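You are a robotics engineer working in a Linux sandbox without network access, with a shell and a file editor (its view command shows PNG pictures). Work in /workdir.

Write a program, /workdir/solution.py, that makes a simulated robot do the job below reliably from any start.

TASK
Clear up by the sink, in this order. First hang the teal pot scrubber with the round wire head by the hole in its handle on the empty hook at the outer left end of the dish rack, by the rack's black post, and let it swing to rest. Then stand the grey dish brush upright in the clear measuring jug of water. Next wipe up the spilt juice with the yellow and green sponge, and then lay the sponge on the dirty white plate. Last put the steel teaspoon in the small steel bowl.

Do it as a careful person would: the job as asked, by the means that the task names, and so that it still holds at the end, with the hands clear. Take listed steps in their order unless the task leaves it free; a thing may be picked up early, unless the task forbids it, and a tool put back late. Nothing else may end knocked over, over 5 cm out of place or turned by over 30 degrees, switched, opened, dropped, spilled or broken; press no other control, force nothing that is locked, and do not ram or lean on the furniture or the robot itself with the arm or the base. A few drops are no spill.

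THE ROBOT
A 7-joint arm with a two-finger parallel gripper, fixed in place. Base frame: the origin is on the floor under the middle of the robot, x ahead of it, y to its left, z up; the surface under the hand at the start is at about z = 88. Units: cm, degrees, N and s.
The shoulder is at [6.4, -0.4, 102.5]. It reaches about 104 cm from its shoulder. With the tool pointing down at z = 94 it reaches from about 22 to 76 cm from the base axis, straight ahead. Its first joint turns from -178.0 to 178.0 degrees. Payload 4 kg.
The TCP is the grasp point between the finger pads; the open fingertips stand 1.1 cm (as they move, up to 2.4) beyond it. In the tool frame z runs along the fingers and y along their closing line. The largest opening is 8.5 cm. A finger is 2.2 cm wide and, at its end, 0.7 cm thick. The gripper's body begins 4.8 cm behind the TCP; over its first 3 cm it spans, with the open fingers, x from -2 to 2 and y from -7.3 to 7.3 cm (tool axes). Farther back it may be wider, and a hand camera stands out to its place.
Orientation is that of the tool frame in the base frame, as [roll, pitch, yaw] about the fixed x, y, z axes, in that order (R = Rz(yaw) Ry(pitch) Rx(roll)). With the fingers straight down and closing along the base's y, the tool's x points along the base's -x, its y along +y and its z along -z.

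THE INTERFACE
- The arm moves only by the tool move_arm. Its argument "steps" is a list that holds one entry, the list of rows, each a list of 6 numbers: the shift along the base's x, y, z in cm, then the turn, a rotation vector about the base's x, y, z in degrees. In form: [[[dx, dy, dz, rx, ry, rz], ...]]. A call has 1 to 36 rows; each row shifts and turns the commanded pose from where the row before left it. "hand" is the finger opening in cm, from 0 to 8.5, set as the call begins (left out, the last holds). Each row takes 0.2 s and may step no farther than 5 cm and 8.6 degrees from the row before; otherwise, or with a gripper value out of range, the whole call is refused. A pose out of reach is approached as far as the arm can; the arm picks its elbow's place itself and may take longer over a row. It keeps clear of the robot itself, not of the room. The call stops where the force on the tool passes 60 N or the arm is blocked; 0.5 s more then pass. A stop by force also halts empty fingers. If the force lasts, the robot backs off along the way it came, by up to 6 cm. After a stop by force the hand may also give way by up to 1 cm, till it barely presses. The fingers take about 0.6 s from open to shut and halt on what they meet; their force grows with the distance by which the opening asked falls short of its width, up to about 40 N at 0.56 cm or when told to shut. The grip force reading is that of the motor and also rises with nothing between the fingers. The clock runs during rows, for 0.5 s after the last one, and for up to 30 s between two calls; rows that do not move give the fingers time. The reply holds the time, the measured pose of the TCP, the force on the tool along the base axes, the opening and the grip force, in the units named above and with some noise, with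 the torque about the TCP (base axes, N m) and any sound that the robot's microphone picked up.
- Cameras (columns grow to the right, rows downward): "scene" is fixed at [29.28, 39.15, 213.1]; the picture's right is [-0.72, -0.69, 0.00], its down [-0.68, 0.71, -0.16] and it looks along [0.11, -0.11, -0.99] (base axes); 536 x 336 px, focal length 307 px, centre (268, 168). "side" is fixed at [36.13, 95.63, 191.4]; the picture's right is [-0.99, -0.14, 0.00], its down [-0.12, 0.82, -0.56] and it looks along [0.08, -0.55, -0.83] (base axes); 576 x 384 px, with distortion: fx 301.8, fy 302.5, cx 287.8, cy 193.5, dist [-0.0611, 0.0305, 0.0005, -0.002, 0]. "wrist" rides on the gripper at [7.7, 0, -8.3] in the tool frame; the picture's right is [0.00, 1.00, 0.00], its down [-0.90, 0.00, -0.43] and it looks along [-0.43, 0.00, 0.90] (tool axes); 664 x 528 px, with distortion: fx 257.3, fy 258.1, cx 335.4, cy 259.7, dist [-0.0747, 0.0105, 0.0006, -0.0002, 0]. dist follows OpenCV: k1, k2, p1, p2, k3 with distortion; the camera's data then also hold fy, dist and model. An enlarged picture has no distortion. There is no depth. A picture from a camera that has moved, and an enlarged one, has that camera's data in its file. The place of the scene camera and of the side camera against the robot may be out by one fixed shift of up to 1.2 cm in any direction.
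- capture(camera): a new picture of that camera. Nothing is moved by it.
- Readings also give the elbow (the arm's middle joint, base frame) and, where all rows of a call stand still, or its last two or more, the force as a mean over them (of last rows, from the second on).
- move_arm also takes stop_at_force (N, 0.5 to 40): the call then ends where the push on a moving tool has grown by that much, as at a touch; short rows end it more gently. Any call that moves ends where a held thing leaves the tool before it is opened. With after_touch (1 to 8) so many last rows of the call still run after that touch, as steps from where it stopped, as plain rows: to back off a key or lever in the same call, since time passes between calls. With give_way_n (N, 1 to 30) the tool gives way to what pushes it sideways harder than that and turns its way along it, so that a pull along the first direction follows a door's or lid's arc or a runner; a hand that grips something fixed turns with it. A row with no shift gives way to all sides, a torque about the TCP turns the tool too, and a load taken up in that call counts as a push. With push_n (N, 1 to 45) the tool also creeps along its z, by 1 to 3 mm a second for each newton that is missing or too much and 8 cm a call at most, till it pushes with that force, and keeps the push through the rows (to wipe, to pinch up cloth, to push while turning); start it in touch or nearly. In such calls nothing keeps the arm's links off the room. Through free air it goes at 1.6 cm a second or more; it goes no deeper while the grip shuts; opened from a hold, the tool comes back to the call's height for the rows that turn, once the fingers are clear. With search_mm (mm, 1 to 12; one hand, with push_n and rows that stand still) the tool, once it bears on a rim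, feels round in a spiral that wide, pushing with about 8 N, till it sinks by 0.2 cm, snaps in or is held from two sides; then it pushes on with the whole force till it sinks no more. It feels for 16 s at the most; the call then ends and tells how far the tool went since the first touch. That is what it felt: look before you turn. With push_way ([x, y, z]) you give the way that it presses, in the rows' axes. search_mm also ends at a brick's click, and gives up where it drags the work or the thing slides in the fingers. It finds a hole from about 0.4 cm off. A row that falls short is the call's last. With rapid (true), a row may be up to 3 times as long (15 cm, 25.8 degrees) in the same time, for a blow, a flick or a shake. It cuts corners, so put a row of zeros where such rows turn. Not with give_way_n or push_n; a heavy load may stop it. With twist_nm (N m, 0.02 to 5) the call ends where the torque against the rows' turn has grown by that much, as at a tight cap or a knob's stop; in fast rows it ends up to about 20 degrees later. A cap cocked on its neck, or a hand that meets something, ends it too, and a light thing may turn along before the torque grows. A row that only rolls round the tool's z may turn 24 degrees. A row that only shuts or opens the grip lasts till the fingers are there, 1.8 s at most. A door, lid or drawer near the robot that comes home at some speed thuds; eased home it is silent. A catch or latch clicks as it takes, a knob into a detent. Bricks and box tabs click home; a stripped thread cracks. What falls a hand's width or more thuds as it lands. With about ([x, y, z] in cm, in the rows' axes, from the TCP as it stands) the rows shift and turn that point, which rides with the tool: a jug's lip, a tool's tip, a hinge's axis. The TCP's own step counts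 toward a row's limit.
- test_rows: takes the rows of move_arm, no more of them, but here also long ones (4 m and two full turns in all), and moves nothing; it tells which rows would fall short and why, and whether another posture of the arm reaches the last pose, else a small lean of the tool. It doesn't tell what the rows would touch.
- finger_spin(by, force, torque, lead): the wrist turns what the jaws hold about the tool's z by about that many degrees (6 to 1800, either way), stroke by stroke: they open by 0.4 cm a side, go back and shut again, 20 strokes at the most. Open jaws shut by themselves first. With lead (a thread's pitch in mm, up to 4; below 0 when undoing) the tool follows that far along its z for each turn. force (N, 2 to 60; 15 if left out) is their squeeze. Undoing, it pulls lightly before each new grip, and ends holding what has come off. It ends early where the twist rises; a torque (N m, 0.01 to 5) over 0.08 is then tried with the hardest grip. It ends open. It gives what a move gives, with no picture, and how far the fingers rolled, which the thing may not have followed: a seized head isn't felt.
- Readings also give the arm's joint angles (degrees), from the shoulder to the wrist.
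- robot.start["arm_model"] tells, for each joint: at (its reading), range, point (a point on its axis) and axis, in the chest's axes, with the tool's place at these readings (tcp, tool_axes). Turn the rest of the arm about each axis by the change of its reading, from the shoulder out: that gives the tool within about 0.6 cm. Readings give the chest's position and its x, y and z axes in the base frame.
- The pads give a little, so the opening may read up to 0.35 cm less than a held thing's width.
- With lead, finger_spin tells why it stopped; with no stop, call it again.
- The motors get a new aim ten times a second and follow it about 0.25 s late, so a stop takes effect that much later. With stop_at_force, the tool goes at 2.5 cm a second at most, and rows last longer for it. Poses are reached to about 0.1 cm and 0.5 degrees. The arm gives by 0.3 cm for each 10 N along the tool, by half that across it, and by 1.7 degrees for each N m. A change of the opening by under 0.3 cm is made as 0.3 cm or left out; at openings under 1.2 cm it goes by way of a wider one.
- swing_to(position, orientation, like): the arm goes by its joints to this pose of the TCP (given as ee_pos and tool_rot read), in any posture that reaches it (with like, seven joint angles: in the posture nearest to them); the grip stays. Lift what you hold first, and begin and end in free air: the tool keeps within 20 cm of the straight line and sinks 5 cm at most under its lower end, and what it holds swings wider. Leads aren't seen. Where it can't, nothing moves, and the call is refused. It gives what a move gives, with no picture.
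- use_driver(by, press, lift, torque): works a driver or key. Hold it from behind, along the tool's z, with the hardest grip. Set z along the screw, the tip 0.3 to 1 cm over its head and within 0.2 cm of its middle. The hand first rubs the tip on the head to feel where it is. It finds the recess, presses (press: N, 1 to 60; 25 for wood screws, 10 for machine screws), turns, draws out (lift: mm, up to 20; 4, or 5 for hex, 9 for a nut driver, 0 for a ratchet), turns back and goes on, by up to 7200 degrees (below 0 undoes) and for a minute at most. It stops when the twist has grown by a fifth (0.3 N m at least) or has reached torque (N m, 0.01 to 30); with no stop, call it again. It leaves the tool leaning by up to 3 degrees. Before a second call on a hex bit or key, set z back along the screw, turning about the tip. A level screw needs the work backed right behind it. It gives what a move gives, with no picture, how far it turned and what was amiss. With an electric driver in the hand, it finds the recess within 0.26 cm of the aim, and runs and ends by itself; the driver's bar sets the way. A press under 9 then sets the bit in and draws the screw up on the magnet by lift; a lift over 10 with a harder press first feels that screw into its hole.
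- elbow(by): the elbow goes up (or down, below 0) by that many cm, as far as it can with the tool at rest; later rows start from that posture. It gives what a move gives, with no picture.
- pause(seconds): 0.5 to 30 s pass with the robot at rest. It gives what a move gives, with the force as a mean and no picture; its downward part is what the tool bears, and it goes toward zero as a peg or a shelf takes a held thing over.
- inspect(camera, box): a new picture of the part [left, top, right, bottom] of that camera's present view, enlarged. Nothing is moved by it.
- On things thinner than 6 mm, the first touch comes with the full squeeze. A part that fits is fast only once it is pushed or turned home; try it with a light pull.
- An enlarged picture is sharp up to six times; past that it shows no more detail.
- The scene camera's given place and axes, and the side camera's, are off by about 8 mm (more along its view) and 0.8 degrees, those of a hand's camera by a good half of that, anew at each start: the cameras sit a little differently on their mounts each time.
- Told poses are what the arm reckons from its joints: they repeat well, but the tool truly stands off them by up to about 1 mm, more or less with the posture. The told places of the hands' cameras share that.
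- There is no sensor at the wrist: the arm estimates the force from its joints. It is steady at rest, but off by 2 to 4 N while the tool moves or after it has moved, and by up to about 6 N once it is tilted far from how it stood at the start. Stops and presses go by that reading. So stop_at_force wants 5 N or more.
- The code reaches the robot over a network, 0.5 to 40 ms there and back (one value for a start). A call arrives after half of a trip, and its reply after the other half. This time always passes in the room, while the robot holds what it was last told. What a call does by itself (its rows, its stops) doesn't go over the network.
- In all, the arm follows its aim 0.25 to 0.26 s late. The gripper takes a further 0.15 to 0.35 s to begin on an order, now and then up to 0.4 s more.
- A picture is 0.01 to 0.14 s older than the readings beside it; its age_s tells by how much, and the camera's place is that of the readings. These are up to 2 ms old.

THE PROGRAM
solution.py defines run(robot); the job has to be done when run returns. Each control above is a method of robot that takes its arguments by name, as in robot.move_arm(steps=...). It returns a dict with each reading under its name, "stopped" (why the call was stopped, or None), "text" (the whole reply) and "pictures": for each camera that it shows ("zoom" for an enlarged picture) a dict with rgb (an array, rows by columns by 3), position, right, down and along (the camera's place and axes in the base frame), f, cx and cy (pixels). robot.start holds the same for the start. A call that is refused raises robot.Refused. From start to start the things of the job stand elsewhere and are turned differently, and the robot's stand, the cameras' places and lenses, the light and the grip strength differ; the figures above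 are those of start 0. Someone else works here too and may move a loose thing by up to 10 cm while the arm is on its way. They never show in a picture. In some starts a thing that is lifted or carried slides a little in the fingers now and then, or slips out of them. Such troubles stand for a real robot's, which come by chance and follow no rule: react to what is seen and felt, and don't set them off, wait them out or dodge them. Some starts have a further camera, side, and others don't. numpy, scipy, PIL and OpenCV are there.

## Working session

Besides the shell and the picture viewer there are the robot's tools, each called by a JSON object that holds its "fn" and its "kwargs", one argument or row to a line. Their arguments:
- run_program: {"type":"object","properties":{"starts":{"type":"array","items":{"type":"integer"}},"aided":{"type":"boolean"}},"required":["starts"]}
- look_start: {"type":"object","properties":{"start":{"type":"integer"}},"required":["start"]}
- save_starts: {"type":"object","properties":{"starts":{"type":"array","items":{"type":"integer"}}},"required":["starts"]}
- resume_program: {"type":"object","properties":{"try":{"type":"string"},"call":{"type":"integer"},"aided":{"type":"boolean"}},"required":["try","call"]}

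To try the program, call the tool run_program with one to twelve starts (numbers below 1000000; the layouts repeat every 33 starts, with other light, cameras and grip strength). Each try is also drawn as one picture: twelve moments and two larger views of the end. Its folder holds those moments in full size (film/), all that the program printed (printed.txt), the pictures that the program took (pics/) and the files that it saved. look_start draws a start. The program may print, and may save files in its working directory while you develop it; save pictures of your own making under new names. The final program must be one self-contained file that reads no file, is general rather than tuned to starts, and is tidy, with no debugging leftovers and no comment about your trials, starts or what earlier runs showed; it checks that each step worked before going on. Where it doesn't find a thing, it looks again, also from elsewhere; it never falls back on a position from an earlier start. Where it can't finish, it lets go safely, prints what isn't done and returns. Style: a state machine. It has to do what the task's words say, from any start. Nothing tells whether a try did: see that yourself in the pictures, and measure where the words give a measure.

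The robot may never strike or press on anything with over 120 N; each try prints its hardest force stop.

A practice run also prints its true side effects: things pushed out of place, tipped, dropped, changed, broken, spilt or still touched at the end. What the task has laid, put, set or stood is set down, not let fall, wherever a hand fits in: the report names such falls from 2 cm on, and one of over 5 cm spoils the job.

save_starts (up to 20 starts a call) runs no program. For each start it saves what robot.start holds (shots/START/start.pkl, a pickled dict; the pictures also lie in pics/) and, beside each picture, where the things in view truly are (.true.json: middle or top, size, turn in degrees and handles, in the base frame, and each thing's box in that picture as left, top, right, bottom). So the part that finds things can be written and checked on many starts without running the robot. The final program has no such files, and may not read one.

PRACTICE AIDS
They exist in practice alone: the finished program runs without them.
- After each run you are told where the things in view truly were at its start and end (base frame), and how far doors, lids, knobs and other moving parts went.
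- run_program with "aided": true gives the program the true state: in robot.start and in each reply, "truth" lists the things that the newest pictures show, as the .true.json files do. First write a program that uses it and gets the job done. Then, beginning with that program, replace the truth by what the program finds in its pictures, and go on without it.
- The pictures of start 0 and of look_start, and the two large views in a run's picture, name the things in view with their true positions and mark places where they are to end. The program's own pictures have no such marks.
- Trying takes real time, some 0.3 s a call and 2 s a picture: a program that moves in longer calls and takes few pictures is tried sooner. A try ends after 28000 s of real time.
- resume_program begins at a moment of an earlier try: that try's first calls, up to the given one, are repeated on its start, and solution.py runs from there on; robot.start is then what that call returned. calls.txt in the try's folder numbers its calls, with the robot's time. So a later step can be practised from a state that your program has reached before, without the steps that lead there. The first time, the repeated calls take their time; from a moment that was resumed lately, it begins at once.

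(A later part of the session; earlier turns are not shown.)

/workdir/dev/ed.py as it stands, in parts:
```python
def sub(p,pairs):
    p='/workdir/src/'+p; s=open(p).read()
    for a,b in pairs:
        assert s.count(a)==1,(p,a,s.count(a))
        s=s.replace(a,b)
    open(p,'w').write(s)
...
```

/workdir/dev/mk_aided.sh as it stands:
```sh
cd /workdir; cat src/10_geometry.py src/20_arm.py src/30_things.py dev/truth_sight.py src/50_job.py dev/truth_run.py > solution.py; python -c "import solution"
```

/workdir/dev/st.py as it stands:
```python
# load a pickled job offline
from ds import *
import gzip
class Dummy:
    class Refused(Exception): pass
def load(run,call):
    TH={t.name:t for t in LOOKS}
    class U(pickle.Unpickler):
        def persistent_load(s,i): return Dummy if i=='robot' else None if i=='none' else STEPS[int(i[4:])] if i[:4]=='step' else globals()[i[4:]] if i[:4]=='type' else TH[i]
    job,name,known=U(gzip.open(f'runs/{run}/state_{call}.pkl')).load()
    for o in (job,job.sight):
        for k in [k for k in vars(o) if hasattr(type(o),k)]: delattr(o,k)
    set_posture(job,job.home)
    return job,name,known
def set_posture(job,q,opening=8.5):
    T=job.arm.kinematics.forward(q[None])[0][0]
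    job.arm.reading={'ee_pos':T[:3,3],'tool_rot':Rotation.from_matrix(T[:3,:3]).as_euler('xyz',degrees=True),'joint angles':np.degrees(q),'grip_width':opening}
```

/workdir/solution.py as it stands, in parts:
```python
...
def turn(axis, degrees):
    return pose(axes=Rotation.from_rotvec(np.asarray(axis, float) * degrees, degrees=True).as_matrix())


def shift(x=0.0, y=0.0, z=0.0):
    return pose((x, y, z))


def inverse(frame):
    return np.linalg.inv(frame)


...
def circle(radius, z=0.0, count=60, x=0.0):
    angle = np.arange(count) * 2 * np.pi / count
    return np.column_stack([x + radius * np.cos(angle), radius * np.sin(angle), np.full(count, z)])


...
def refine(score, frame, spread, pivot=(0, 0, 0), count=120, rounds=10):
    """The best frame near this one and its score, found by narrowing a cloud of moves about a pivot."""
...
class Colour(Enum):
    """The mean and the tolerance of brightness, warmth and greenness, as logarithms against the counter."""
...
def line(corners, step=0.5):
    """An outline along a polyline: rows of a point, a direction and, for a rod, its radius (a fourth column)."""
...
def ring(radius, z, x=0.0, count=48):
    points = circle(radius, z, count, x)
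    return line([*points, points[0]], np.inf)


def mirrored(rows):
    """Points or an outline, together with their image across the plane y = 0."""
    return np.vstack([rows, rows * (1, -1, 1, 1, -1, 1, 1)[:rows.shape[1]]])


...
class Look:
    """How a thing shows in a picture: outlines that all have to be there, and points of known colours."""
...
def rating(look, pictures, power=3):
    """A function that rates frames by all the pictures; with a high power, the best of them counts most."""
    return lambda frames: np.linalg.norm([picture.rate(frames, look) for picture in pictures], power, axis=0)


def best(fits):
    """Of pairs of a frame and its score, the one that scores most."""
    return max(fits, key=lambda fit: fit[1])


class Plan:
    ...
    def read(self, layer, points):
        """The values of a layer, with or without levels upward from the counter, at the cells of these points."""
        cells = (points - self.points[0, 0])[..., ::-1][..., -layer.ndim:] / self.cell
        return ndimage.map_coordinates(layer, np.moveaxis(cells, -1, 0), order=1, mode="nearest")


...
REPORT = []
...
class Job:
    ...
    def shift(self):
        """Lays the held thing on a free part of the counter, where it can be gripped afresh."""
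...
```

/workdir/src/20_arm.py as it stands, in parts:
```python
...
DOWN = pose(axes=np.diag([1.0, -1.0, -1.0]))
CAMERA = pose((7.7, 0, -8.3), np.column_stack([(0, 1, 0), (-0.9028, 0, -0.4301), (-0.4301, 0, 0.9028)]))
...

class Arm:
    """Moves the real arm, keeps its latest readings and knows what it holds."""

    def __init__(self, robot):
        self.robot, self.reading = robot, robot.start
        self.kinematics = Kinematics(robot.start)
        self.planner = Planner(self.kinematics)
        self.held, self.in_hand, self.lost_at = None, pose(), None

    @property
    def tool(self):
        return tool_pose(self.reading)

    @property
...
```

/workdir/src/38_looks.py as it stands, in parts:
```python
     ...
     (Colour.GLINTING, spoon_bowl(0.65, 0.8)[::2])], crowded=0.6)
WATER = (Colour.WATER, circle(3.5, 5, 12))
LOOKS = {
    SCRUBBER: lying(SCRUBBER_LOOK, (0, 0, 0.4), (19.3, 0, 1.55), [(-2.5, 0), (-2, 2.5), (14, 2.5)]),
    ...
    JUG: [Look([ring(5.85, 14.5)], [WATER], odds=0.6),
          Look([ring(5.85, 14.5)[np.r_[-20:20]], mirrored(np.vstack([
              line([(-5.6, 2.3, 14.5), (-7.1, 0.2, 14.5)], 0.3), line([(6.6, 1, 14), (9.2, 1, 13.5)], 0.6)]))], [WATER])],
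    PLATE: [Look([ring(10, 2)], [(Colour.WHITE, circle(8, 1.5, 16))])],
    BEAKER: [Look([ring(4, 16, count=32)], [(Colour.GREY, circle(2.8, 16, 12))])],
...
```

```bash
cd /workdir; cat src/50_job.py
```

```text
# ---------------------------------------------------------------- the job

class State(Enum):
    SURVEY = auto()
    FIND_HOOK = auto()
    PICK = auto()
    SHIFT = auto()
    HANG = auto()
    STAND = auto()
    WIPE = auto()
    LAY = auto()
    PUT = auto()
    CHECK = auto()
    RECOVER = auto()
    GIVE_UP = auto()
    PARK = auto()
    DONE = auto()


@dataclass(frozen=True)
class Step:
    words: str
    utensil: Utensil
    state: State
    vessel: Vessel = None


STEPS = (Step("hang the pot scrubber on the hook", SCRUBBER, State.HANG),
         Step("stand the dish brush in the jug", BRUSH, State.STAND, JUG),
         Step("wipe up the juice", SPONGE, State.WIPE),
         Step("lay the sponge on the plate", SPONGE, State.LAY, PLATE),
         Step("put the teaspoon in the bowl", SPOON, State.PUT, BOWL))
TRIES_PER_STEP = 14


class Job:
    """The state machine: each state is the method of its name, and returns the state that follows."""

    def __init__(self, robot):
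        self.arm = Arm(robot)
        self.planner = self.arm.planner
        self.sight = Sight(robot, self.arm)
        self.left, self.troubles = list(STEPS), 0
        self.places = {}
        self.rack = self.hook = self.clutter = self.spill = self.home = None

    @property
    def step(self):
        return self.left[0]

    def run(self):
        state = State.SURVEY
        while state is not State.DONE:
            try:
                state = getattr(self, state.name.lower())()
            except (Trouble, self.arm.robot.Refused) as trouble:
                print(f"{state.name.lower()}: {trouble}")
                state = State.DONE if state in (State.GIVE_UP, State.PARK) else State.RECOVER
            if state in (State.RECOVER, State.SHIFT):
                self.troubles += 1
                if self.troubles >= TRIES_PER_STEP:
                    state = State.GIVE_UP
        for step in self.left:
            print(f"not done: {step.words}")

    # ------------------------------------------------------------ finding things

    def settle(self, thing, frame):
        """Notes where a thing is, or with None that this is not known."""
        self.places[thing] = frame
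        self.planner.obstacles.pop(thing.name, None)
        if frame is not None:
            self.planner.obstacles[thing.name] = thing.obstacle(frame)

    def overlook(self, bearing):
        """Takes the camera over the counter, at this bearing from where the scene camera aims."""
        foot = self.arm.kinematics.points[0]
        base = shift(*foot[:2]) @ turn(Z, heading(self.sight.middle - foot) + bearing)
        frames = [[base @ shift(reach, 0, COUNTER + height) @ turn(Y, -25) @ DOWN]
                  for reach, height in lattice((38, 32), (38, 44))]
        self.arm.travel(self.choose(frames, np.arange(4) / 4, self.arm.load)[1])

    def look_at(self, point, distances=(32, 38, 45), avoid=()):
        """Takes the camera to a free place near a point, well away from the places to avoid, and returns that place."""
        frames, costs = views(point, distances, self.arm.held is not None)
        costs = costs + (self.troubles > 1) * self.planner.random.random(len(costs))
        for place in avoid:
            costs = costs + 3 * (np.linalg.norm((frames[:, 0] @ CAMERA)[:, :3, 3] - place, axis=1) < 12)
        self.arm.travel(self.choose(frames, costs, self.arm.load)[1])
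        return (self.arm.tool @ CAMERA)[:3, 3]

    def find(self, thing, from_here=True):
        """Looks for a thing from here, then from two places by its last one, then all over the counter."""
        near, frame, tried = self.places.get(thing), None, []
        if near is not None:
            if from_here:
                frame = self.sight.search(thing, near)
            while frame is None and len(tried) < 2:
                tried.append(self.look_at(np.r_[carry(near, LOOKS[thing][0].middle)[:2], COUNTER + 3], avoid=tried))
                frame = self.sight.search(thing, near)
        for bearing in (0, -30, 25, -55, 50):
            if frame is None:
                self.overlook(bearing)
                frame = self.sight.search(thing)
        for spot in carry(self.rack, lattice((-36, -14), (45, 24, 3), (0,))):
            if frame is None:
                self.look_at(spot)
                frame = self.sight.search(thing)
        if frame is None:
            raise Trouble(f"the {thing.name} is nowhere to be seen")
        self.settle(thing, frame)
        self.clutter.forget(thing.obstacle(frame))
        return frame

    def confirm(self, thing):
        """A last look from where the hand is: has the thing been moved since it was found?"""
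        if self.sight.gone(thing, self.places[thing]):
            raise Trouble(f"the {thing.name} is no longer where it was")

    def note_spill(self, points):
        self.spill = points
        if points is not None:
            self.clutter.forget(Balls(np.insert(points, 3, 1.0, axis=1)))

    def survey(self):
        """Finds the rack, the things and the clutter from over the counter."""
        self.arm.fingers(WIDE_OPEN)
        pictures, self.rack = [], None
        for bearing in (22, -8, -38, -65, 50, -95, 80):
            if self.rack is None:
                self.overlook(bearing)
                pictures.append(self.sight.picture())
                self.rack = self.sight.rack(pictures) if len(pictures) > 2 else None
        if self.rack is None:
            raise Trouble("the dish rack is nowhere to be seen")
        self.home, self.clutter = self.arm.posture, Clutter(pictures, self.sight.middle, self.rack)
        self.planner.obstacles.update(furniture(self.rack), clutter=self.clutter)
        for seeing in (self.sight, *pictures):
            seeing.worktop = worktop(self.rack)
        for thing in LOOKS:
            self.settle(thing, self.sight.locate(thing, pictures))
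            if self.places[thing] is not None:
                self.clutter.forget(thing.obstacle(self.places[thing]))
        self.note_spill(self.sight.spill(pictures))
        for vessel in (JUG, PLATE, BOWL):
            if self.places[vessel] is None:
                self.find(vessel)
        return State.FIND_HOOK

    def find_hook(self):
        """Measures the hook from three places, with the hand turned as it will be for hanging."""
        guess = self.rack @ HOOK_ON_RACK
        ready = on_hook(guess, -5, 1.5, 20) @ SCRUBBER.grasps()[0][0]
        pictures = []
        self.arm.fingers(1.5)
        for side in (9, 5, 1):
            offsets = lattice((0, -2, -4), (side, side - 1.5), (0, -1.5, 1.5))
            offsets[:, 1] += 1.5 * (self.troubles % 2)
            frames = [[shift(*(guess[:3, :3] @ offset)) @ ready] for offset in offsets]
            index, posture = self.choose(frames, np.linalg.norm(offsets - offsets[0], axis=1) / 6)
            self.arm.go(frames[index][0]) if pictures else self.arm.travel(posture)
            pictures.append(self.sight.enlarged(carry(guess, (1.2, 0, 0.8)), 5.0))
        self.hook = self.sight.hook(pictures, guess)
        if self.hook is None:
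            raise Trouble("the empty hook is not to be seen")
        self.rack = shift(*(self.hook - guess)[:2, 3]) @ self.rack
        self.planner.obstacles.update(furniture(self.rack))
        self.planner.obstacles["hook"] = Balls(np.insert(carry(self.hook, along(HOOK_WIRE, 1)), 3, 0.3, axis=1))
        return self.step.state if self.arm.held else State.PICK

    # ------------------------------------------------------------ planning

    def choose(self, ways, costs, load=(), touching=(), opening=None):
        """The index and the first posture of the best of the tool's ways."""
        opening = self.arm.opening if opening is None else opening
        postures, more = self.planner.rate(ways, self.arm.posture, opening, load, touching)
        index = int(np.argmin(costs + more))
        if not np.isfinite(costs[index] + more[index]):
            raise Trouble("no clear way within reach")
        return index, postures[index]

    def goals(self, state):
        """The frames through which a held thing may be led in this state, their costs, and what it may touch."""
        if state is State.HANG:
            return *hanging_ways(self.hook), ("hook",)
        if state is State.STAND:
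            return *standing_ways(self.places[JUG], self.places[BOWL]), ("counter", JUG.name)
        if state is State.WIPE:
            return *wiping_ways(self.spill), ("counter",)
        if state is State.LAY:
            return *laying_ways([self.places[PLATE][:3, 3]], 0.6), ("counter", PLATE.name)
        return *putting_ways(self.places[BOWL]), ("counter", BOWL.name)

    def rate_goals(self, utensil, in_hand, near, frames, costs, touching):
        """The tool's ways for these frames of a held thing, ending with the hand's retreat, and their rating."""
        ways = frames @ inverse(in_hand)
        ways = np.concatenate([ways, backed(ways[:, -1:], 7)], axis=1)
        postures, more = self.planner.rate(ways, near, utensil.opening, utensil.balls_in(in_hand), touching)
        return postures, costs + more

    def rate_grasps(self, utensil, frames):
        ways = np.stack([backed(frames, 10), frames, backed(frames, 0, 6)], axis=1)
        return ways, *self.planner.rate(ways, self.arm.posture, utensil.opening, touching=("counter", PLATE.name))

    def plan_grasp(self, utensil, place):
        """A grasp that also serves for what follows, its first posture and the next state."""
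        uses = [self.goals(step.state) for step in self.left if step.utensil is utensil]
        for any_hold in (False, True):
            grasps, costs = utensil.grasps(any_hold)
            _, postures, more = self.rate_grasps(utensil, place @ grasps)
            costs, best, least = costs + more, None, np.inf
            for index in np.argsort(costs)[:16]:
                if costs[index] < least - 0.3:
                    total = costs[index] + sum(
                        self.rate_goals(utensil, inverse(grasps[index]), postures[index], *use)[1].min()
                        for use in ([] if any_hold else uses))
                    if total < least:
                        best, least = index, total
            if best is not None:
                return grasps[best], postures[best], State.SHIFT if any_hold else self.step.state
        raise Trouble(f"the {utensil.name} cannot be gripped where it lies")

    # ------------------------------------------------------------ handling

    def pick(self):
        """Goes over the step's utensil, makes sure that it still lies there, grips it and lifts it."""
        utensil, arm = self.step.utensil, self.arm
        if self.step.state is State.WIPE and self.spill is None:
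            self.find_spill()
        if self.places.get(utensil) is None:
            self.find(utensil)
        for _ in range(4):
            place = self.places[utensil]
            self.planner.obstacles.pop(utensil.name, None)
            grasp, posture, following = self.plan_grasp(utensil, place)
            self.settle(utensil, place)
            arm.travel(posture)
            arm.fingers(WIDE_OPEN)
            seen = self.find(utensil)
            if max(apart(arm.tool, backed(seen @ grasp, 10))) < 6 and apart(place, seen)[0] < 2:
                break
        else:
            raise Trouble(f"the {utensil.name} does not stay in one place")
        way = self.rate_grasps(utensil, (seen @ grasp)[None])[0][0]
        del self.planner.obstacles[utensil.name]
        arm.go(backed(way[1], 7), backed(way[1], 2.5), hand=utensil.opening)
        if arm.glide(way[1], step=0.3, stop_at_force=7):
            arm.go(backed(arm.tool, 0.15))
        self.confirm(utensil)
        arm.fingers(utensil.squeeze)
        arm.pause(0.5)
        if not utensil.is_held(arm.reading) or apart(arm.tool, way[1])[0] > 1.5:
            raise Trouble(f"the fingers missed the {utensil.name}")
        arm.held, arm.in_hand = utensil, inverse(arm.tool) @ seen
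        arm.in_hand[1, 3] -= carry(arm.in_hand, utensil.middle(grasp[0, 3]))[1]
        self.planner.risk = self.clutter.risk(tuple(self.planner.obstacles.values()))
        lift = 2.5 + np.linalg.norm(arm.load[:, :3], axis=1).max() / 3
        arm.go(shift(z=1.5) @ arm.tool, shift(z=lift) @ arm.tool, step=1.5)
        arm.in_hand = self.sight.hold(utensil, arm.in_hand)
        return following

    def approach(self):
        """Carries the held thing to its goal, checks the hold and returns the frames to go on by."""
        arm = self.arm
        for _ in range(4):
            frames, costs, touching = self.goals(self.step.state)
            postures, costs = self.rate_goals(arm.held, arm.in_hand, arm.posture, frames, costs, touching)
            index = int(np.argmin(costs))
            if not np.isfinite(costs[index]):
                return None
            arm.travel(postures[index])
            arm.in_hand = self.sight.hold(arm.held, arm.in_hand)
            distance, angle = apart(arm.tool, frames[index, 0] @ inverse(arm.in_hand))
            if distance < 2.5 and angle < 8:
                return frames[index]
        raise Trouble(f"the {arm.held.name} keeps sliding in the fingers")

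    def lower(self, frame, beyond=0.3):
        """Sets the held thing down gently at this frame; tells whether something took its weight."""
        tool = frame @ inverse(self.arm.in_hand)
        if tool[2, 3] + 1.0 < self.arm.tool[2, 3] and self.arm.glide(shift(z=1.0) @ tool, step=0.5, stop_at_force=8):
            return True
        return self.arm.glide(shift(z=-beyond) @ tool, step=0.15, stop_at_force=5)

    def release(self, rest):
        """Opens the fingers and draws the hand back from a thing that is expected to rest at this frame."""
        arm, utensil = self.arm, self.arm.held
        arm.held = None
        arm.fingers(min(utensil.width + 1.2, WIDE_OPEN))
        arm.fingers(utensil.opening)
        self.settle(utensil, rest)
        arm.go(backed(arm.tool, 7), step=1.2)

    def shift(self):
        """Lays the held thing on a free part of the counter, where it can be gripped afresh."""
        arm, utensil = self.arm, self.arm.held
        spots = carry(self.rack, lattice(range(-38, -9, 5), range(0, 66, 6), (0,)))
        frames, costs = laying_ways(spots, pitch=30)
        frames = frames[self.clutter.bare(carry(frames[:, 1], utensil.balls[:, :3] * (1, 1, 0)))]
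        costs = np.linalg.norm(frames[:, 1, :3, 3] - arm.tool[:3, 3], axis=1) / 60
        postures, costs = self.rate_goals(utensil, arm.in_hand, arm.posture, frames, costs, ("counter",))
        costs += self.rate_grasps(utensil, frames[:, 1] @ utensil.grasps()[0][0])[2]
        if not np.isfinite(costs).any():
            raise Trouble(f"there is no free place for the {utensil.name}")
        index = int(np.argmin(costs))
        arm.travel(postures[index])
        self.lower(frames[index, 1])
        self.release(frames[index, 1])
        return State.PICK

    def hang(self):
        way, arm = self.approach(), self.arm
        if way is None:
            return State.SHIFT
        arm.go(way[0] @ inverse(arm.in_hand), step=1.0)
        arm.in_hand = self.sight.hold(SCRUBBER, arm.in_hand)
        tools = way @ inverse(arm.in_hand)
        arm.go(between(tools[0], tools[1], 0.6), step=0.6)
        threaded = not arm.glide(*tools[1:-1], step=0.25, stop_at_force=12) and self.lower(way[-1], 1.4)
        if not threaded:
            passed = int(np.argmin(np.linalg.norm(tools[:, :3, 3] - arm.tool[:3, 3], axis=1)))
            arm.glide(*tools[min(passed, len(tools) - 2)::-1], step=0.4)
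            raise Trouble("the hole missed the hook")
        arm.go(shift(z=0.15) @ arm.tool)
        self.release(on_hook(self.hook, 1.3, -1.25, 0))
        return State.CHECK

    def stand(self):
        way, arm = self.approach(), self.arm
        if way is None:
            return State.SHIFT
        arm.go(way[1] @ inverse(arm.in_hand))
        arm.in_hand = self.sight.hold(BRUSH, arm.in_hand)
        arm.go(way[1] @ inverse(arm.in_hand))
        if (arm.glide(way[2] @ inverse(arm.in_hand), step=0.5, stop_at_force=8)
                or self.sight.gone(JUG, self.places[JUG])):
            arm.go(way[1] @ inverse(arm.in_hand))
            raise Trouble("the brush did not go into the jug")
        arm.go(shift(z=1.2) @ way[3] @ inverse(arm.in_hand), step=1.5)
        self.lower(way[3])
        self.release(way[3])
        return State.CHECK

    def find_spill(self):
        for bearing in (0, 25, -30):
            self.overlook(bearing)
            self.note_spill(self.sight.spill([self.sight.picture()]))
            if self.spill is not None:
                return
        raise Trouble("the spilt juice is nowhere to be seen")

    def wipe(self):
        way, arm = self.approach(), self.arm
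        if way is None:
            return State.SHIFT
        self.lower(way[1], 0.45)
        pressed = shift(z=arm.tool[2, 3] - (way[1] @ inverse(arm.in_hand))[2, 3])
        a, b, c, d = pressed @ way[2:] @ inverse(arm.in_hand)
        arm.go(a, b, a, b, c, d, c, d, a, b, c, d, step=1.5)
        arm.go(way[0] @ inverse(arm.in_hand))
        return State.CHECK

    def lay(self):
        return self.set_down()

    def put(self):
        return self.set_down()

    def set_down(self):
        way, arm = self.approach(), self.arm
        if way is None:
            return State.SHIFT
        arm.go(way[0] @ inverse(arm.in_hand), shift(z=4) @ way[-1] @ inverse(arm.in_hand), step=1.5)
        self.lower(way[-1])
        self.confirm(self.step.vessel)
        if apart(arm.tool @ arm.in_hand, way[-1])[0] > 2:
            raise Trouble(f"something is in the {arm.held.name}'s way")
        self.release(way[-1])
        return State.CHECK

    # ------------------------------------------------------------ checking, and what follows trouble

    def check(self):
        """Goes on to the next step if the pictures show this one done, and otherwise back to it."""
        step = self.step
        if not {State.HANG: self.hangs, State.WIPE: self.is_wiped}.get(step.state, self.is_in_vessel)():
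            raise Trouble(f"still to do: {step.words}")
        self.left.pop(0)
        self.troubles = 0
        if not self.left:
            return State.PARK
        return self.step.state if self.arm.held else State.PICK

    def hangs(self):
        """Whether the scrubber is seen on the hook and at rest."""
        ready = on_hook(self.hook, -7, 1.5, 12) @ SCRUBBER.grasps()[0][0]
        if apart(self.arm.tool, ready)[0] > 5:
            self.arm.travel(self.choose([[backed(ready, d)] for d in (0, 3, 6)], np.arange(3) / 3)[1])
        seen = []
        for _ in range(20):
            self.arm.pause(0.7)
            seen.append(self.sight.hanging(self.hook))
            if seen[-1] is None:
                return False
            if len(seen) > 2 and np.ptp(carry(np.array(seen[-3:]), SCRUBBER.middle(19)), axis=0).max() < 0.4:
                break
        self.settle(SCRUBBER, seen[-1])
        return True

    def is_wiped(self):
        """Whether the counter is clean where the juice was; otherwise what is left is the spill."""
        self.look_at(self.spill.mean(axis=0), (28, 34, 40))
        rest = self.sight.traces(self.spill)
        if rest is not None:
            self.spill = rest
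        return rest is None

    def is_in_vessel(self):
        """Whether the step's utensil is seen in its vessel, from one of three places."""
        utensil, place, tried = self.step.utensil, self.places[self.step.vessel], []
        for _ in range(3):
            tried.append(self.look_at(place[:3, 3] + Z * self.step.vessel.height, avoid=tried))
            frame = self.sight.resting(utensil, self.step.vessel, place)
            if frame is not None:
                self.settle(utensil, frame)
                return True
        return False

    def back_off(self):
        """Moves the hand a little way into freer air."""
        arm = self.arm
        frames = np.array([backed(arm.tool, back, rise) for back, rise in lattice((0, 3, 6), (0, 3, 6))])
        postures, able = arm.kinematics.track(frames, np.tile(arm.posture, (len(frames), 1)))
        gaps = np.minimum(self.planner.clearance(postures, arm.opening, arm.load), 4)
        index = int(np.argmax(np.where(able, gaps, -np.inf)))
        if index:
            arm.glide(frames[index], step=1.0)

    def recover(self):
        """Frees the hand and takes up the work where it stands."""
        arm, utensil = self.arm, self.step.utensil
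        if not arm.held and arm.opening < utensil.opening - 0.5:
            arm.fingers(utensil.opening)
        self.back_off()
        if self.rack is None or any(self.places.get(vessel) is None for vessel in (JUG, PLATE, BOWL)):
            return State.SURVEY
        if self.hook is None:
            return State.FIND_HOOK
        if arm.held:
            if self.step.vessel:
                self.find(self.step.vessel, from_here=False)
            return self.step.state if self.troubles % 3 else State.SHIFT
        arm.pause(1.0)
        if arm.lost_at is not None:
            self.places[utensil], arm.lost_at = arm.lost_at, None
        try:
            self.find(utensil, from_here=False)
        except Trouble:
            return State.PICK if self.step.state is State.WIPE else State.CHECK
        return State.PICK

    def give_up(self):
        """Lays down whatever is held, so that nothing falls."""
        self.back_off()
        if self.arm.held:
            self.shift()
        return State.PARK

    def park(self):
        if self.home is not None:
            self.arm.travel(self.home)
        return State.DONE


def run(robot):
    Job(robot).run()
```

```bash
cd /workdir; cat > dev/header.py <<'EOF'
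"""Clears up by the sink: hangs the pot scrubber, stands the dish brush in the jug, wipes up the juice,
lays the sponge on the plate and puts the teaspoon in the steel bowl.

Everything is found by fitting outlines and colours to pictures of the hand's camera. Lengths are in cm,
angles in degrees and frames are 4 x 4 matrices in the robot's base frame, unless something else is said.
"""
EOF
cat > dev/mk_final.sh <<'EOF'
cd /workdir; cat dev/header.py src/*.py | grep -v REPORT > solution.py; python -c "import solution"; awk 'length > 120 {print FILENAME": "FNR": "length}' solution.py; python -m pyflakes solution.py 2>/dev/null
EOF
cat dev/trace_run.py; cat dev/exp5.py; cat dev/t42.py; cat dev/ed.py; sh dev/mk_final.sh; awk 'length > 120 {print FILENAME": "FNR": "$0}' src/*.py
```

```text
RESUME = globals().get('RESUME')
def run(robot):
    import time, json, sys
    log, known, now = [], {t['name']: t for t in robot.start.get('truth', [])}, {}
    NAMES = {'plate': 'lunch plate'}
    class Spy:
        Refused = robot.Refused; start = robot.start; calls = 0
        def __getattr__(s, name):
            def call(**k):
                Spy.calls += 1
                r = getattr(robot, name)(**k)
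                if name in ('capture', 'inspect'):
                    now.clear(); now.update({t['name']: t for t in r.get('truth', [])}); known.update(now)
                    f = sys._getframe(2); st = []
                    while f: st.append(f.f_code.co_name); f = f.f_back
                    a = job.arm
                    log.append(dict(kind='zoom' if name == 'inspect' else 'wrist', stack=st[:5], step=job.step.words if job.left else '', truth=dict(now), known=dict(known), tool=a.tool.tolist(), opening=a.opening, held=a.held and a.held.name, in_hand=a.in_hand.tolist(), clock=r['clock'] if 'clock' in r else a.reading['clock'], places={k.name: None if v is None else v.tolist() for k, v in job.places.items()}, hook=None if job.hook is None else job.hook.tolist()))
                elif r.get('stopped') and 'as much as was asked' not in r['stopped']: say('STOPPED(%s)' % r['stopped'][:60])
                return r
            return call
    line = []
    def say(t): line.append(t)
    import pickle, io, os
    spy = Spy(); THINGS = {t.name: t for t in LOOKS}
    class P(pickle.Pickler):
        def persistent_id(s, o):
            if o is spy: return 'robot'
            if isinstance(o, type) and globals().get(o.__name__) is o: return 'type' + o.__name__
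            if isinstance(o, (Utensil, Vessel)): return o.name
            if isinstance(o, Step): return 'step%d' % STEPS.index(o)
            if isinstance(o, Picture) and o is not job.sight.lens or getattr(o, '__name__', '') in ('g', 'held', 'badness', 'dropping', 'exp') or o is job.arm.reading or job.clutter and o is job.clutter.distance and o is not None: return 'none'
    class U(pickle.Unpickler):
        def persistent_load(s, i): return spy if i == 'robot' else None if i == 'none' else STEPS[int(i[4:])] if i[:4] == 'step' else globals()[i[4:]] if i[:4] == 'type' else THINGS[i]
    first = State.SURVEY
    if RESUME:
        job, name, known0 = U(__import__('gzip').open('/workdir/runs/%s/state_%d.pkl' % RESUME)).load(); first = State[name.upper()]; job.arm.reading = robot.start; Spy.calls = RESUME[1]; known.update(known0)
        for o in (job, job.sight, job.arm):
            for k in [k for k in vars(o) if hasattr(type(o), k)]: delattr(o, k)
        job.survey = lambda: first
        if job.arm.held: job.planner.risk = job.clutter.risk(tuple(job.planner.obstacles.values()))
    else: job = Job(spy)
    job.sight.lens.light = job.sight.lens.edges = None
    def keep(name):
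        if name in ('pick', 'hang', 'stand', 'wipe', 'lay', 'put', 'shift', 'recover', 'check') and not RESUME:
            with __import__('gzip').open('state_%d.pkl' % Spy.calls, 'wb', 1) as f: P(f).dump((job, name, known))
    if 'EXPERIMENT' in globals(): EXPERIMENT(job, known, say)
    def flush():
        if line: print(' '.join(line)); line.clear()
    for st in State:
        name = st.name.lower()
        if hasattr(job, name):
            def wrap_(f, name=name):
                def g():
                    say('%s@%d' % (name.upper(), Spy.calls)); keep(name)
                    try: return f()
                    except Exception: flush(); raise
                return g
            setattr(job, name, wrap_(getattr(job, name)))
    class Report(list):
        def append(s, x):
            if len(x) == 4:
                if x[2] < 0.3 or x[3][0] > 0.7 or x[1] < 0.5: say('g(%.1f %.2f %.1f)' % (x[1], x[2], x[3][0]))
            elif x[0] == 'resting' or x[1] < 0.4: say('%s%.2f' % (x[0][:4], x[1]))
    globals()['REPORT'] = Report()
    def error(thing, frame):
        t = known.get(NAMES.get(thing.name, thing.name))
        if t is None: return ''
        c = carry(frame, {SCRUBBER: (10.65, 0, 0), JUG: (1.4, 0, 0)}.get(thing, (0, 0, 0)))
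        e = np.linalg.norm(c[:2] - t['centre'][:2]); a = wrap(heading(frame[:3, 0]) - t['yaw'] - 90 * (thing is SCRUBBER)) if thing in (SCRUBBER, BRUSH, SPOON, JUG) else 0
        return '%s!%.1f,%.0f' % (thing.name.split()[-1], e, a) if e > 1.0 or abs(a) > 6 else ''
    for name in ('search', 'locate'):
        def wrap2(f):
            def g(thing, *a):
                frame = f(thing, *a); t = thing.name.split()[-1] + '?' if frame is None else error(thing, frame)
                if t: say(t)
                return frame
            return g
        setattr(job.sight, name, wrap2(getattr(job.sight, name)))
    hold = job.sight.hold
    def held(u, h):
        n = hold(u, h); d, a = apart(inverse(h), inverse(n))
        if d > 0.8 or a > 6: say('slid(%.1f,%.0f)' % (d, a))
        return n
    job.sight.hold = held
    t = time.process_time()
    try: job.run()
    finally:
        b = known.get('dish brush')
        if b: say('tilt %s' % b.get('tilt'))
        say('clock %.0f cpu %.0f' % (job.arm.reading['clock'], time.process_time() - t)); flush(); json.dump(log, open('log2.json', 'w'))

def EXPERIMENT(job, known, say):
    arm = job.arm; travel = arm.travel; done = set(); rng = np.random.default_rng(int(abs(sum(arm.reading['ee_pos'])) * 1000 + arm.robot.start['pictures']['wrist']['rgb'].sum()) % 2 ** 31)
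    def dropping(goal):
        if arm.held and arm.held not in done and (arm.held is not SPONGE or job.step.state is State.LAY):
            done.add(arm.held)
            route = along([arm.posture, *arm.planner.path(arm.posture, goal, arm.opening, arm.load)], 0.02)
            n = int(rng.uniform(0.1, 0.9) * len(route))
            for i in [*range(30, n - 10, 30), n]: arm.swing(route[i])
            say('DROP%.1f(%s)' % (n / len(route), ','.join('%.0f' % v for v in carry(inverse(job.rack), (arm.tool @ arm.in_hand)[:3, 3]))))
            arm.fingers(min(arm.opening + 2.5, 8.5)); arm.pause(0.5)
            name, arm.held = arm.held.name, None
            arm.lost_at = shift(*(arm.tool @ arm.in_hand)[:2, 3], COUNTER)
            raise Trouble('dropped')
        travel(goal)
    arm.travel = dropping
# how many random landings can be gripped at all
from st import *
rng=np.random.default_rng(1); ims=[]
runs=['030_start25','030_start63','030_start45','032_start34','032_start53','028_start22']
def landings(job,u,n):
    obs=Several([o for k,o in job.planner.obstacles.items() if k not in('counter',u.name,'plate')]); W=worktop(job.rack)
    while n:
        F=job.rack@shift(rng.uniform(-44,8),rng.uniform(-15,58))@turn(Z,rng.uniform(0,360))@shift(-u.balls[:,0].mean())
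        b=u.balls_in(F)
        if (obs.gap(b[:,:3])-b[:,3]*.8).min()>-.3 and np.mean(W.gap(b[:,:3]*(1,1,0)+(0,0,88))==0)>.8: n-=1; yield F
def jobs(u):
    for run in runs:
        for c in sorted(int(f.split('_')[-1][:-4]) for f in glob.glob(f'runs/{run}/state_*.pkl')):
            job,name,known=load(run,c)
            if name=='pick' and job.step.utensil is u: job.planner.obstacles.pop(u.name,None); yield run,job; break
if __name__=='__main__':
  for u in [THINGS[a] for a in sys.argv[1:]]:
    im=np.full((800,700,3),255,np.uint8); N=bad=0; t=time.time()
    for run,job in jobs(u):
        g=u.grasps(True)[0]
        for F in landings(job,u,40):
            ok=np.isfinite(job.rate_grasps(u,F@g)[2]).any(); N+=1; bad+=not ok
            P=carry(inverse(job.rack)@F,u.balls[[0,-1],:3]); P=np.c_[(P[:,0]+55)*8,(75-P[:,1])*8].astype(int)
            cv2.line(im,P[0],P[1],(200,200,200) if ok else (0,0,255),1); cv2.circle(im,P[1],4,(200,200,200) if ok else (0,0,255),-1)
    print(u.name,len(g),N,bad,'%.1fs'%((time.time()-t)/N)); cv2.imwrite('view/%s.png'%u.name.split()[-1],im)
def sub(p,pairs):
    p='/workdir/src/'+p; s=open(p).read()
    for a,b in pairs:
        assert s.count(a)==1,(p,a,s.count(a))
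        s=s.replace(a,b)
    open(p,'w').write(s)
def cut(p,a,b,new):
    p='/workdir/src/'+p; s=open(p).read(); i=s.index(a); j=s.index(b,i) if b else len(s)
    open(p,'w').write(s[:i]+new+s[j:])
solution.py: 716: 121
solution.py: 1035: 122
solution.py: 1077: 122
solution.py: 1108: 121
solution.py: 1217: 122
src/30_things.py: 201:     frames = [shift(*point) @ turn(Z, azimuth) @ turn(Y, -slant) @ DOWN @ turn(Z, 90 + roll + 180 * (slant == 0 == roll))
src/38_looks.py: 57:               line([(-5.6, 2.3, 14.5), (-7.1, 0.2, 14.5)], 0.3), line([(6.6, 1, 14), (9.2, 1, 13.5)], 0.6)]))], [WATER])],
src/40_sight.py: 34:         self.open = (ndimage.binary_erosion(self.empty[0]) & ndimage.binary_erosion(self.top, iterations=2)).astype(float)
src/40_sight.py: 65:         room = ndimage.gaussian_filter(ndimage.distance_transform_edt(free) - ndimage.distance_transform_edt(~free), 1.5)
src/40_sight.py: 174:         found, score = best(refine(rating(look, [picture]), frame, (0.4, 0.4, 0, 0, 0, 2), look.middle) for look in looks)
```

```bash
cd /workdir/dev; python - <<'EOF'
from ed import *
sub('30_things.py',[("""    frames = [shift(*point) @ turn(Z, azimuth) @ turn(Y, -slant) @ DOWN @ turn(Z, 90 + roll + 180 * (slant == 0 == roll))
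              @ shift(z=-distance) @ aim @ inverse(CAMERA) for azimuth, roll, slant, distance in choices]
""","""    frames = [shift(*point) @ turn(Z, azimuth) @ turn(Y, -slant) @ DOWN
              @ turn(Z, 90 + roll + 180 * (slant == 0 == roll)) @ shift(z=-distance) @ aim @ inverse(CAMERA)
              for azimuth, roll, slant, distance in choices]
""")])
sub('38_looks.py',[("""          Look([ring(5.85, 14.5)[np.r_[-20:20]], mirrored(np.vstack([
              line([(-5.6, 2.3, 14.5), (-7.1, 0.2, 14.5)], 0.3), line([(6.6, 1, 14), (9.2, 1, 13.5)], 0.6)]))], [WATER])],
""","""          Look([ring(5.85, 14.5)[np.r_[-20:20]], SPOUT_AND_HANDLE], [WATER])],
"""),("""WATER = (Colour.WATER, circle(3.5, 5, 12))
""","""SPOUT_AND_HANDLE = mirrored(np.vstack([line([(-5.6, 2.3, 14.5), (-7.1, 0.2, 14.5)], 0.3),
                                       line([(6.6, 1, 14), (9.2, 1, 13.5)], 0.6)]))
WATER = (Colour.WATER, circle(3.5, 5, 12))
""")])
sub('40_sight.py',[("""        self.open = (ndimage.binary_erosion(self.empty[0]) & ndimage.binary_erosion(self.top, iterations=2)).astype(float)
""","""        self.open = 1.0 * (ndimage.binary_erosion(self.empty[0]) & ndimage.binary_erosion(self.top, iterations=2))
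"""),("""        room = ndimage.gaussian_filter(ndimage.distance_transform_edt(free) - ndimage.distance_transform_edt(~free), 1.5)
""","""        room = ndimage.distance_transform_edt(free) - ndimage.distance_transform_edt(~free)
        room = ndimage.gaussian_filter(room, 1.5)
"""),("""        found, score = best(refine(rating(look, [picture]), frame, (0.4, 0.4, 0, 0, 0, 2), look.middle) for look in looks)
""","""        found, score = best(refine(rating(look, [picture]), frame, (0.4, 0.4, 0, 0, 0, 2), look.middle)
                            for look in looks)
""")])
sub('20_arm.py',[("\n\n\n\n\nclass Arm","\n\n\nclass Arm")])
s=open('/workdir/src/20_arm.py').read()
if not s.startswith('\n'): open('/workdir/src/20_arm.py','w').write('\n\n'+s)
EOF
sh mk_final.sh; cp ../solution.py ../dev/final_v1.py; grep -n "^# ----" ../solution.py
```

```text
27:# ---------------------------------------------------------------- geometry
120:# ---------------------------------------------------------------- the arm and its surroundings
518:# ---------------------------------------------------------------- the things and the ways to handle them
722:# ---------------------------------------------------------------- pictures
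982:# ---------------------------------------------------------------- how the things look
1048:# ---------------------------------------------------------------- seeing
1290:# ---------------------------------------------------------------- the job
```

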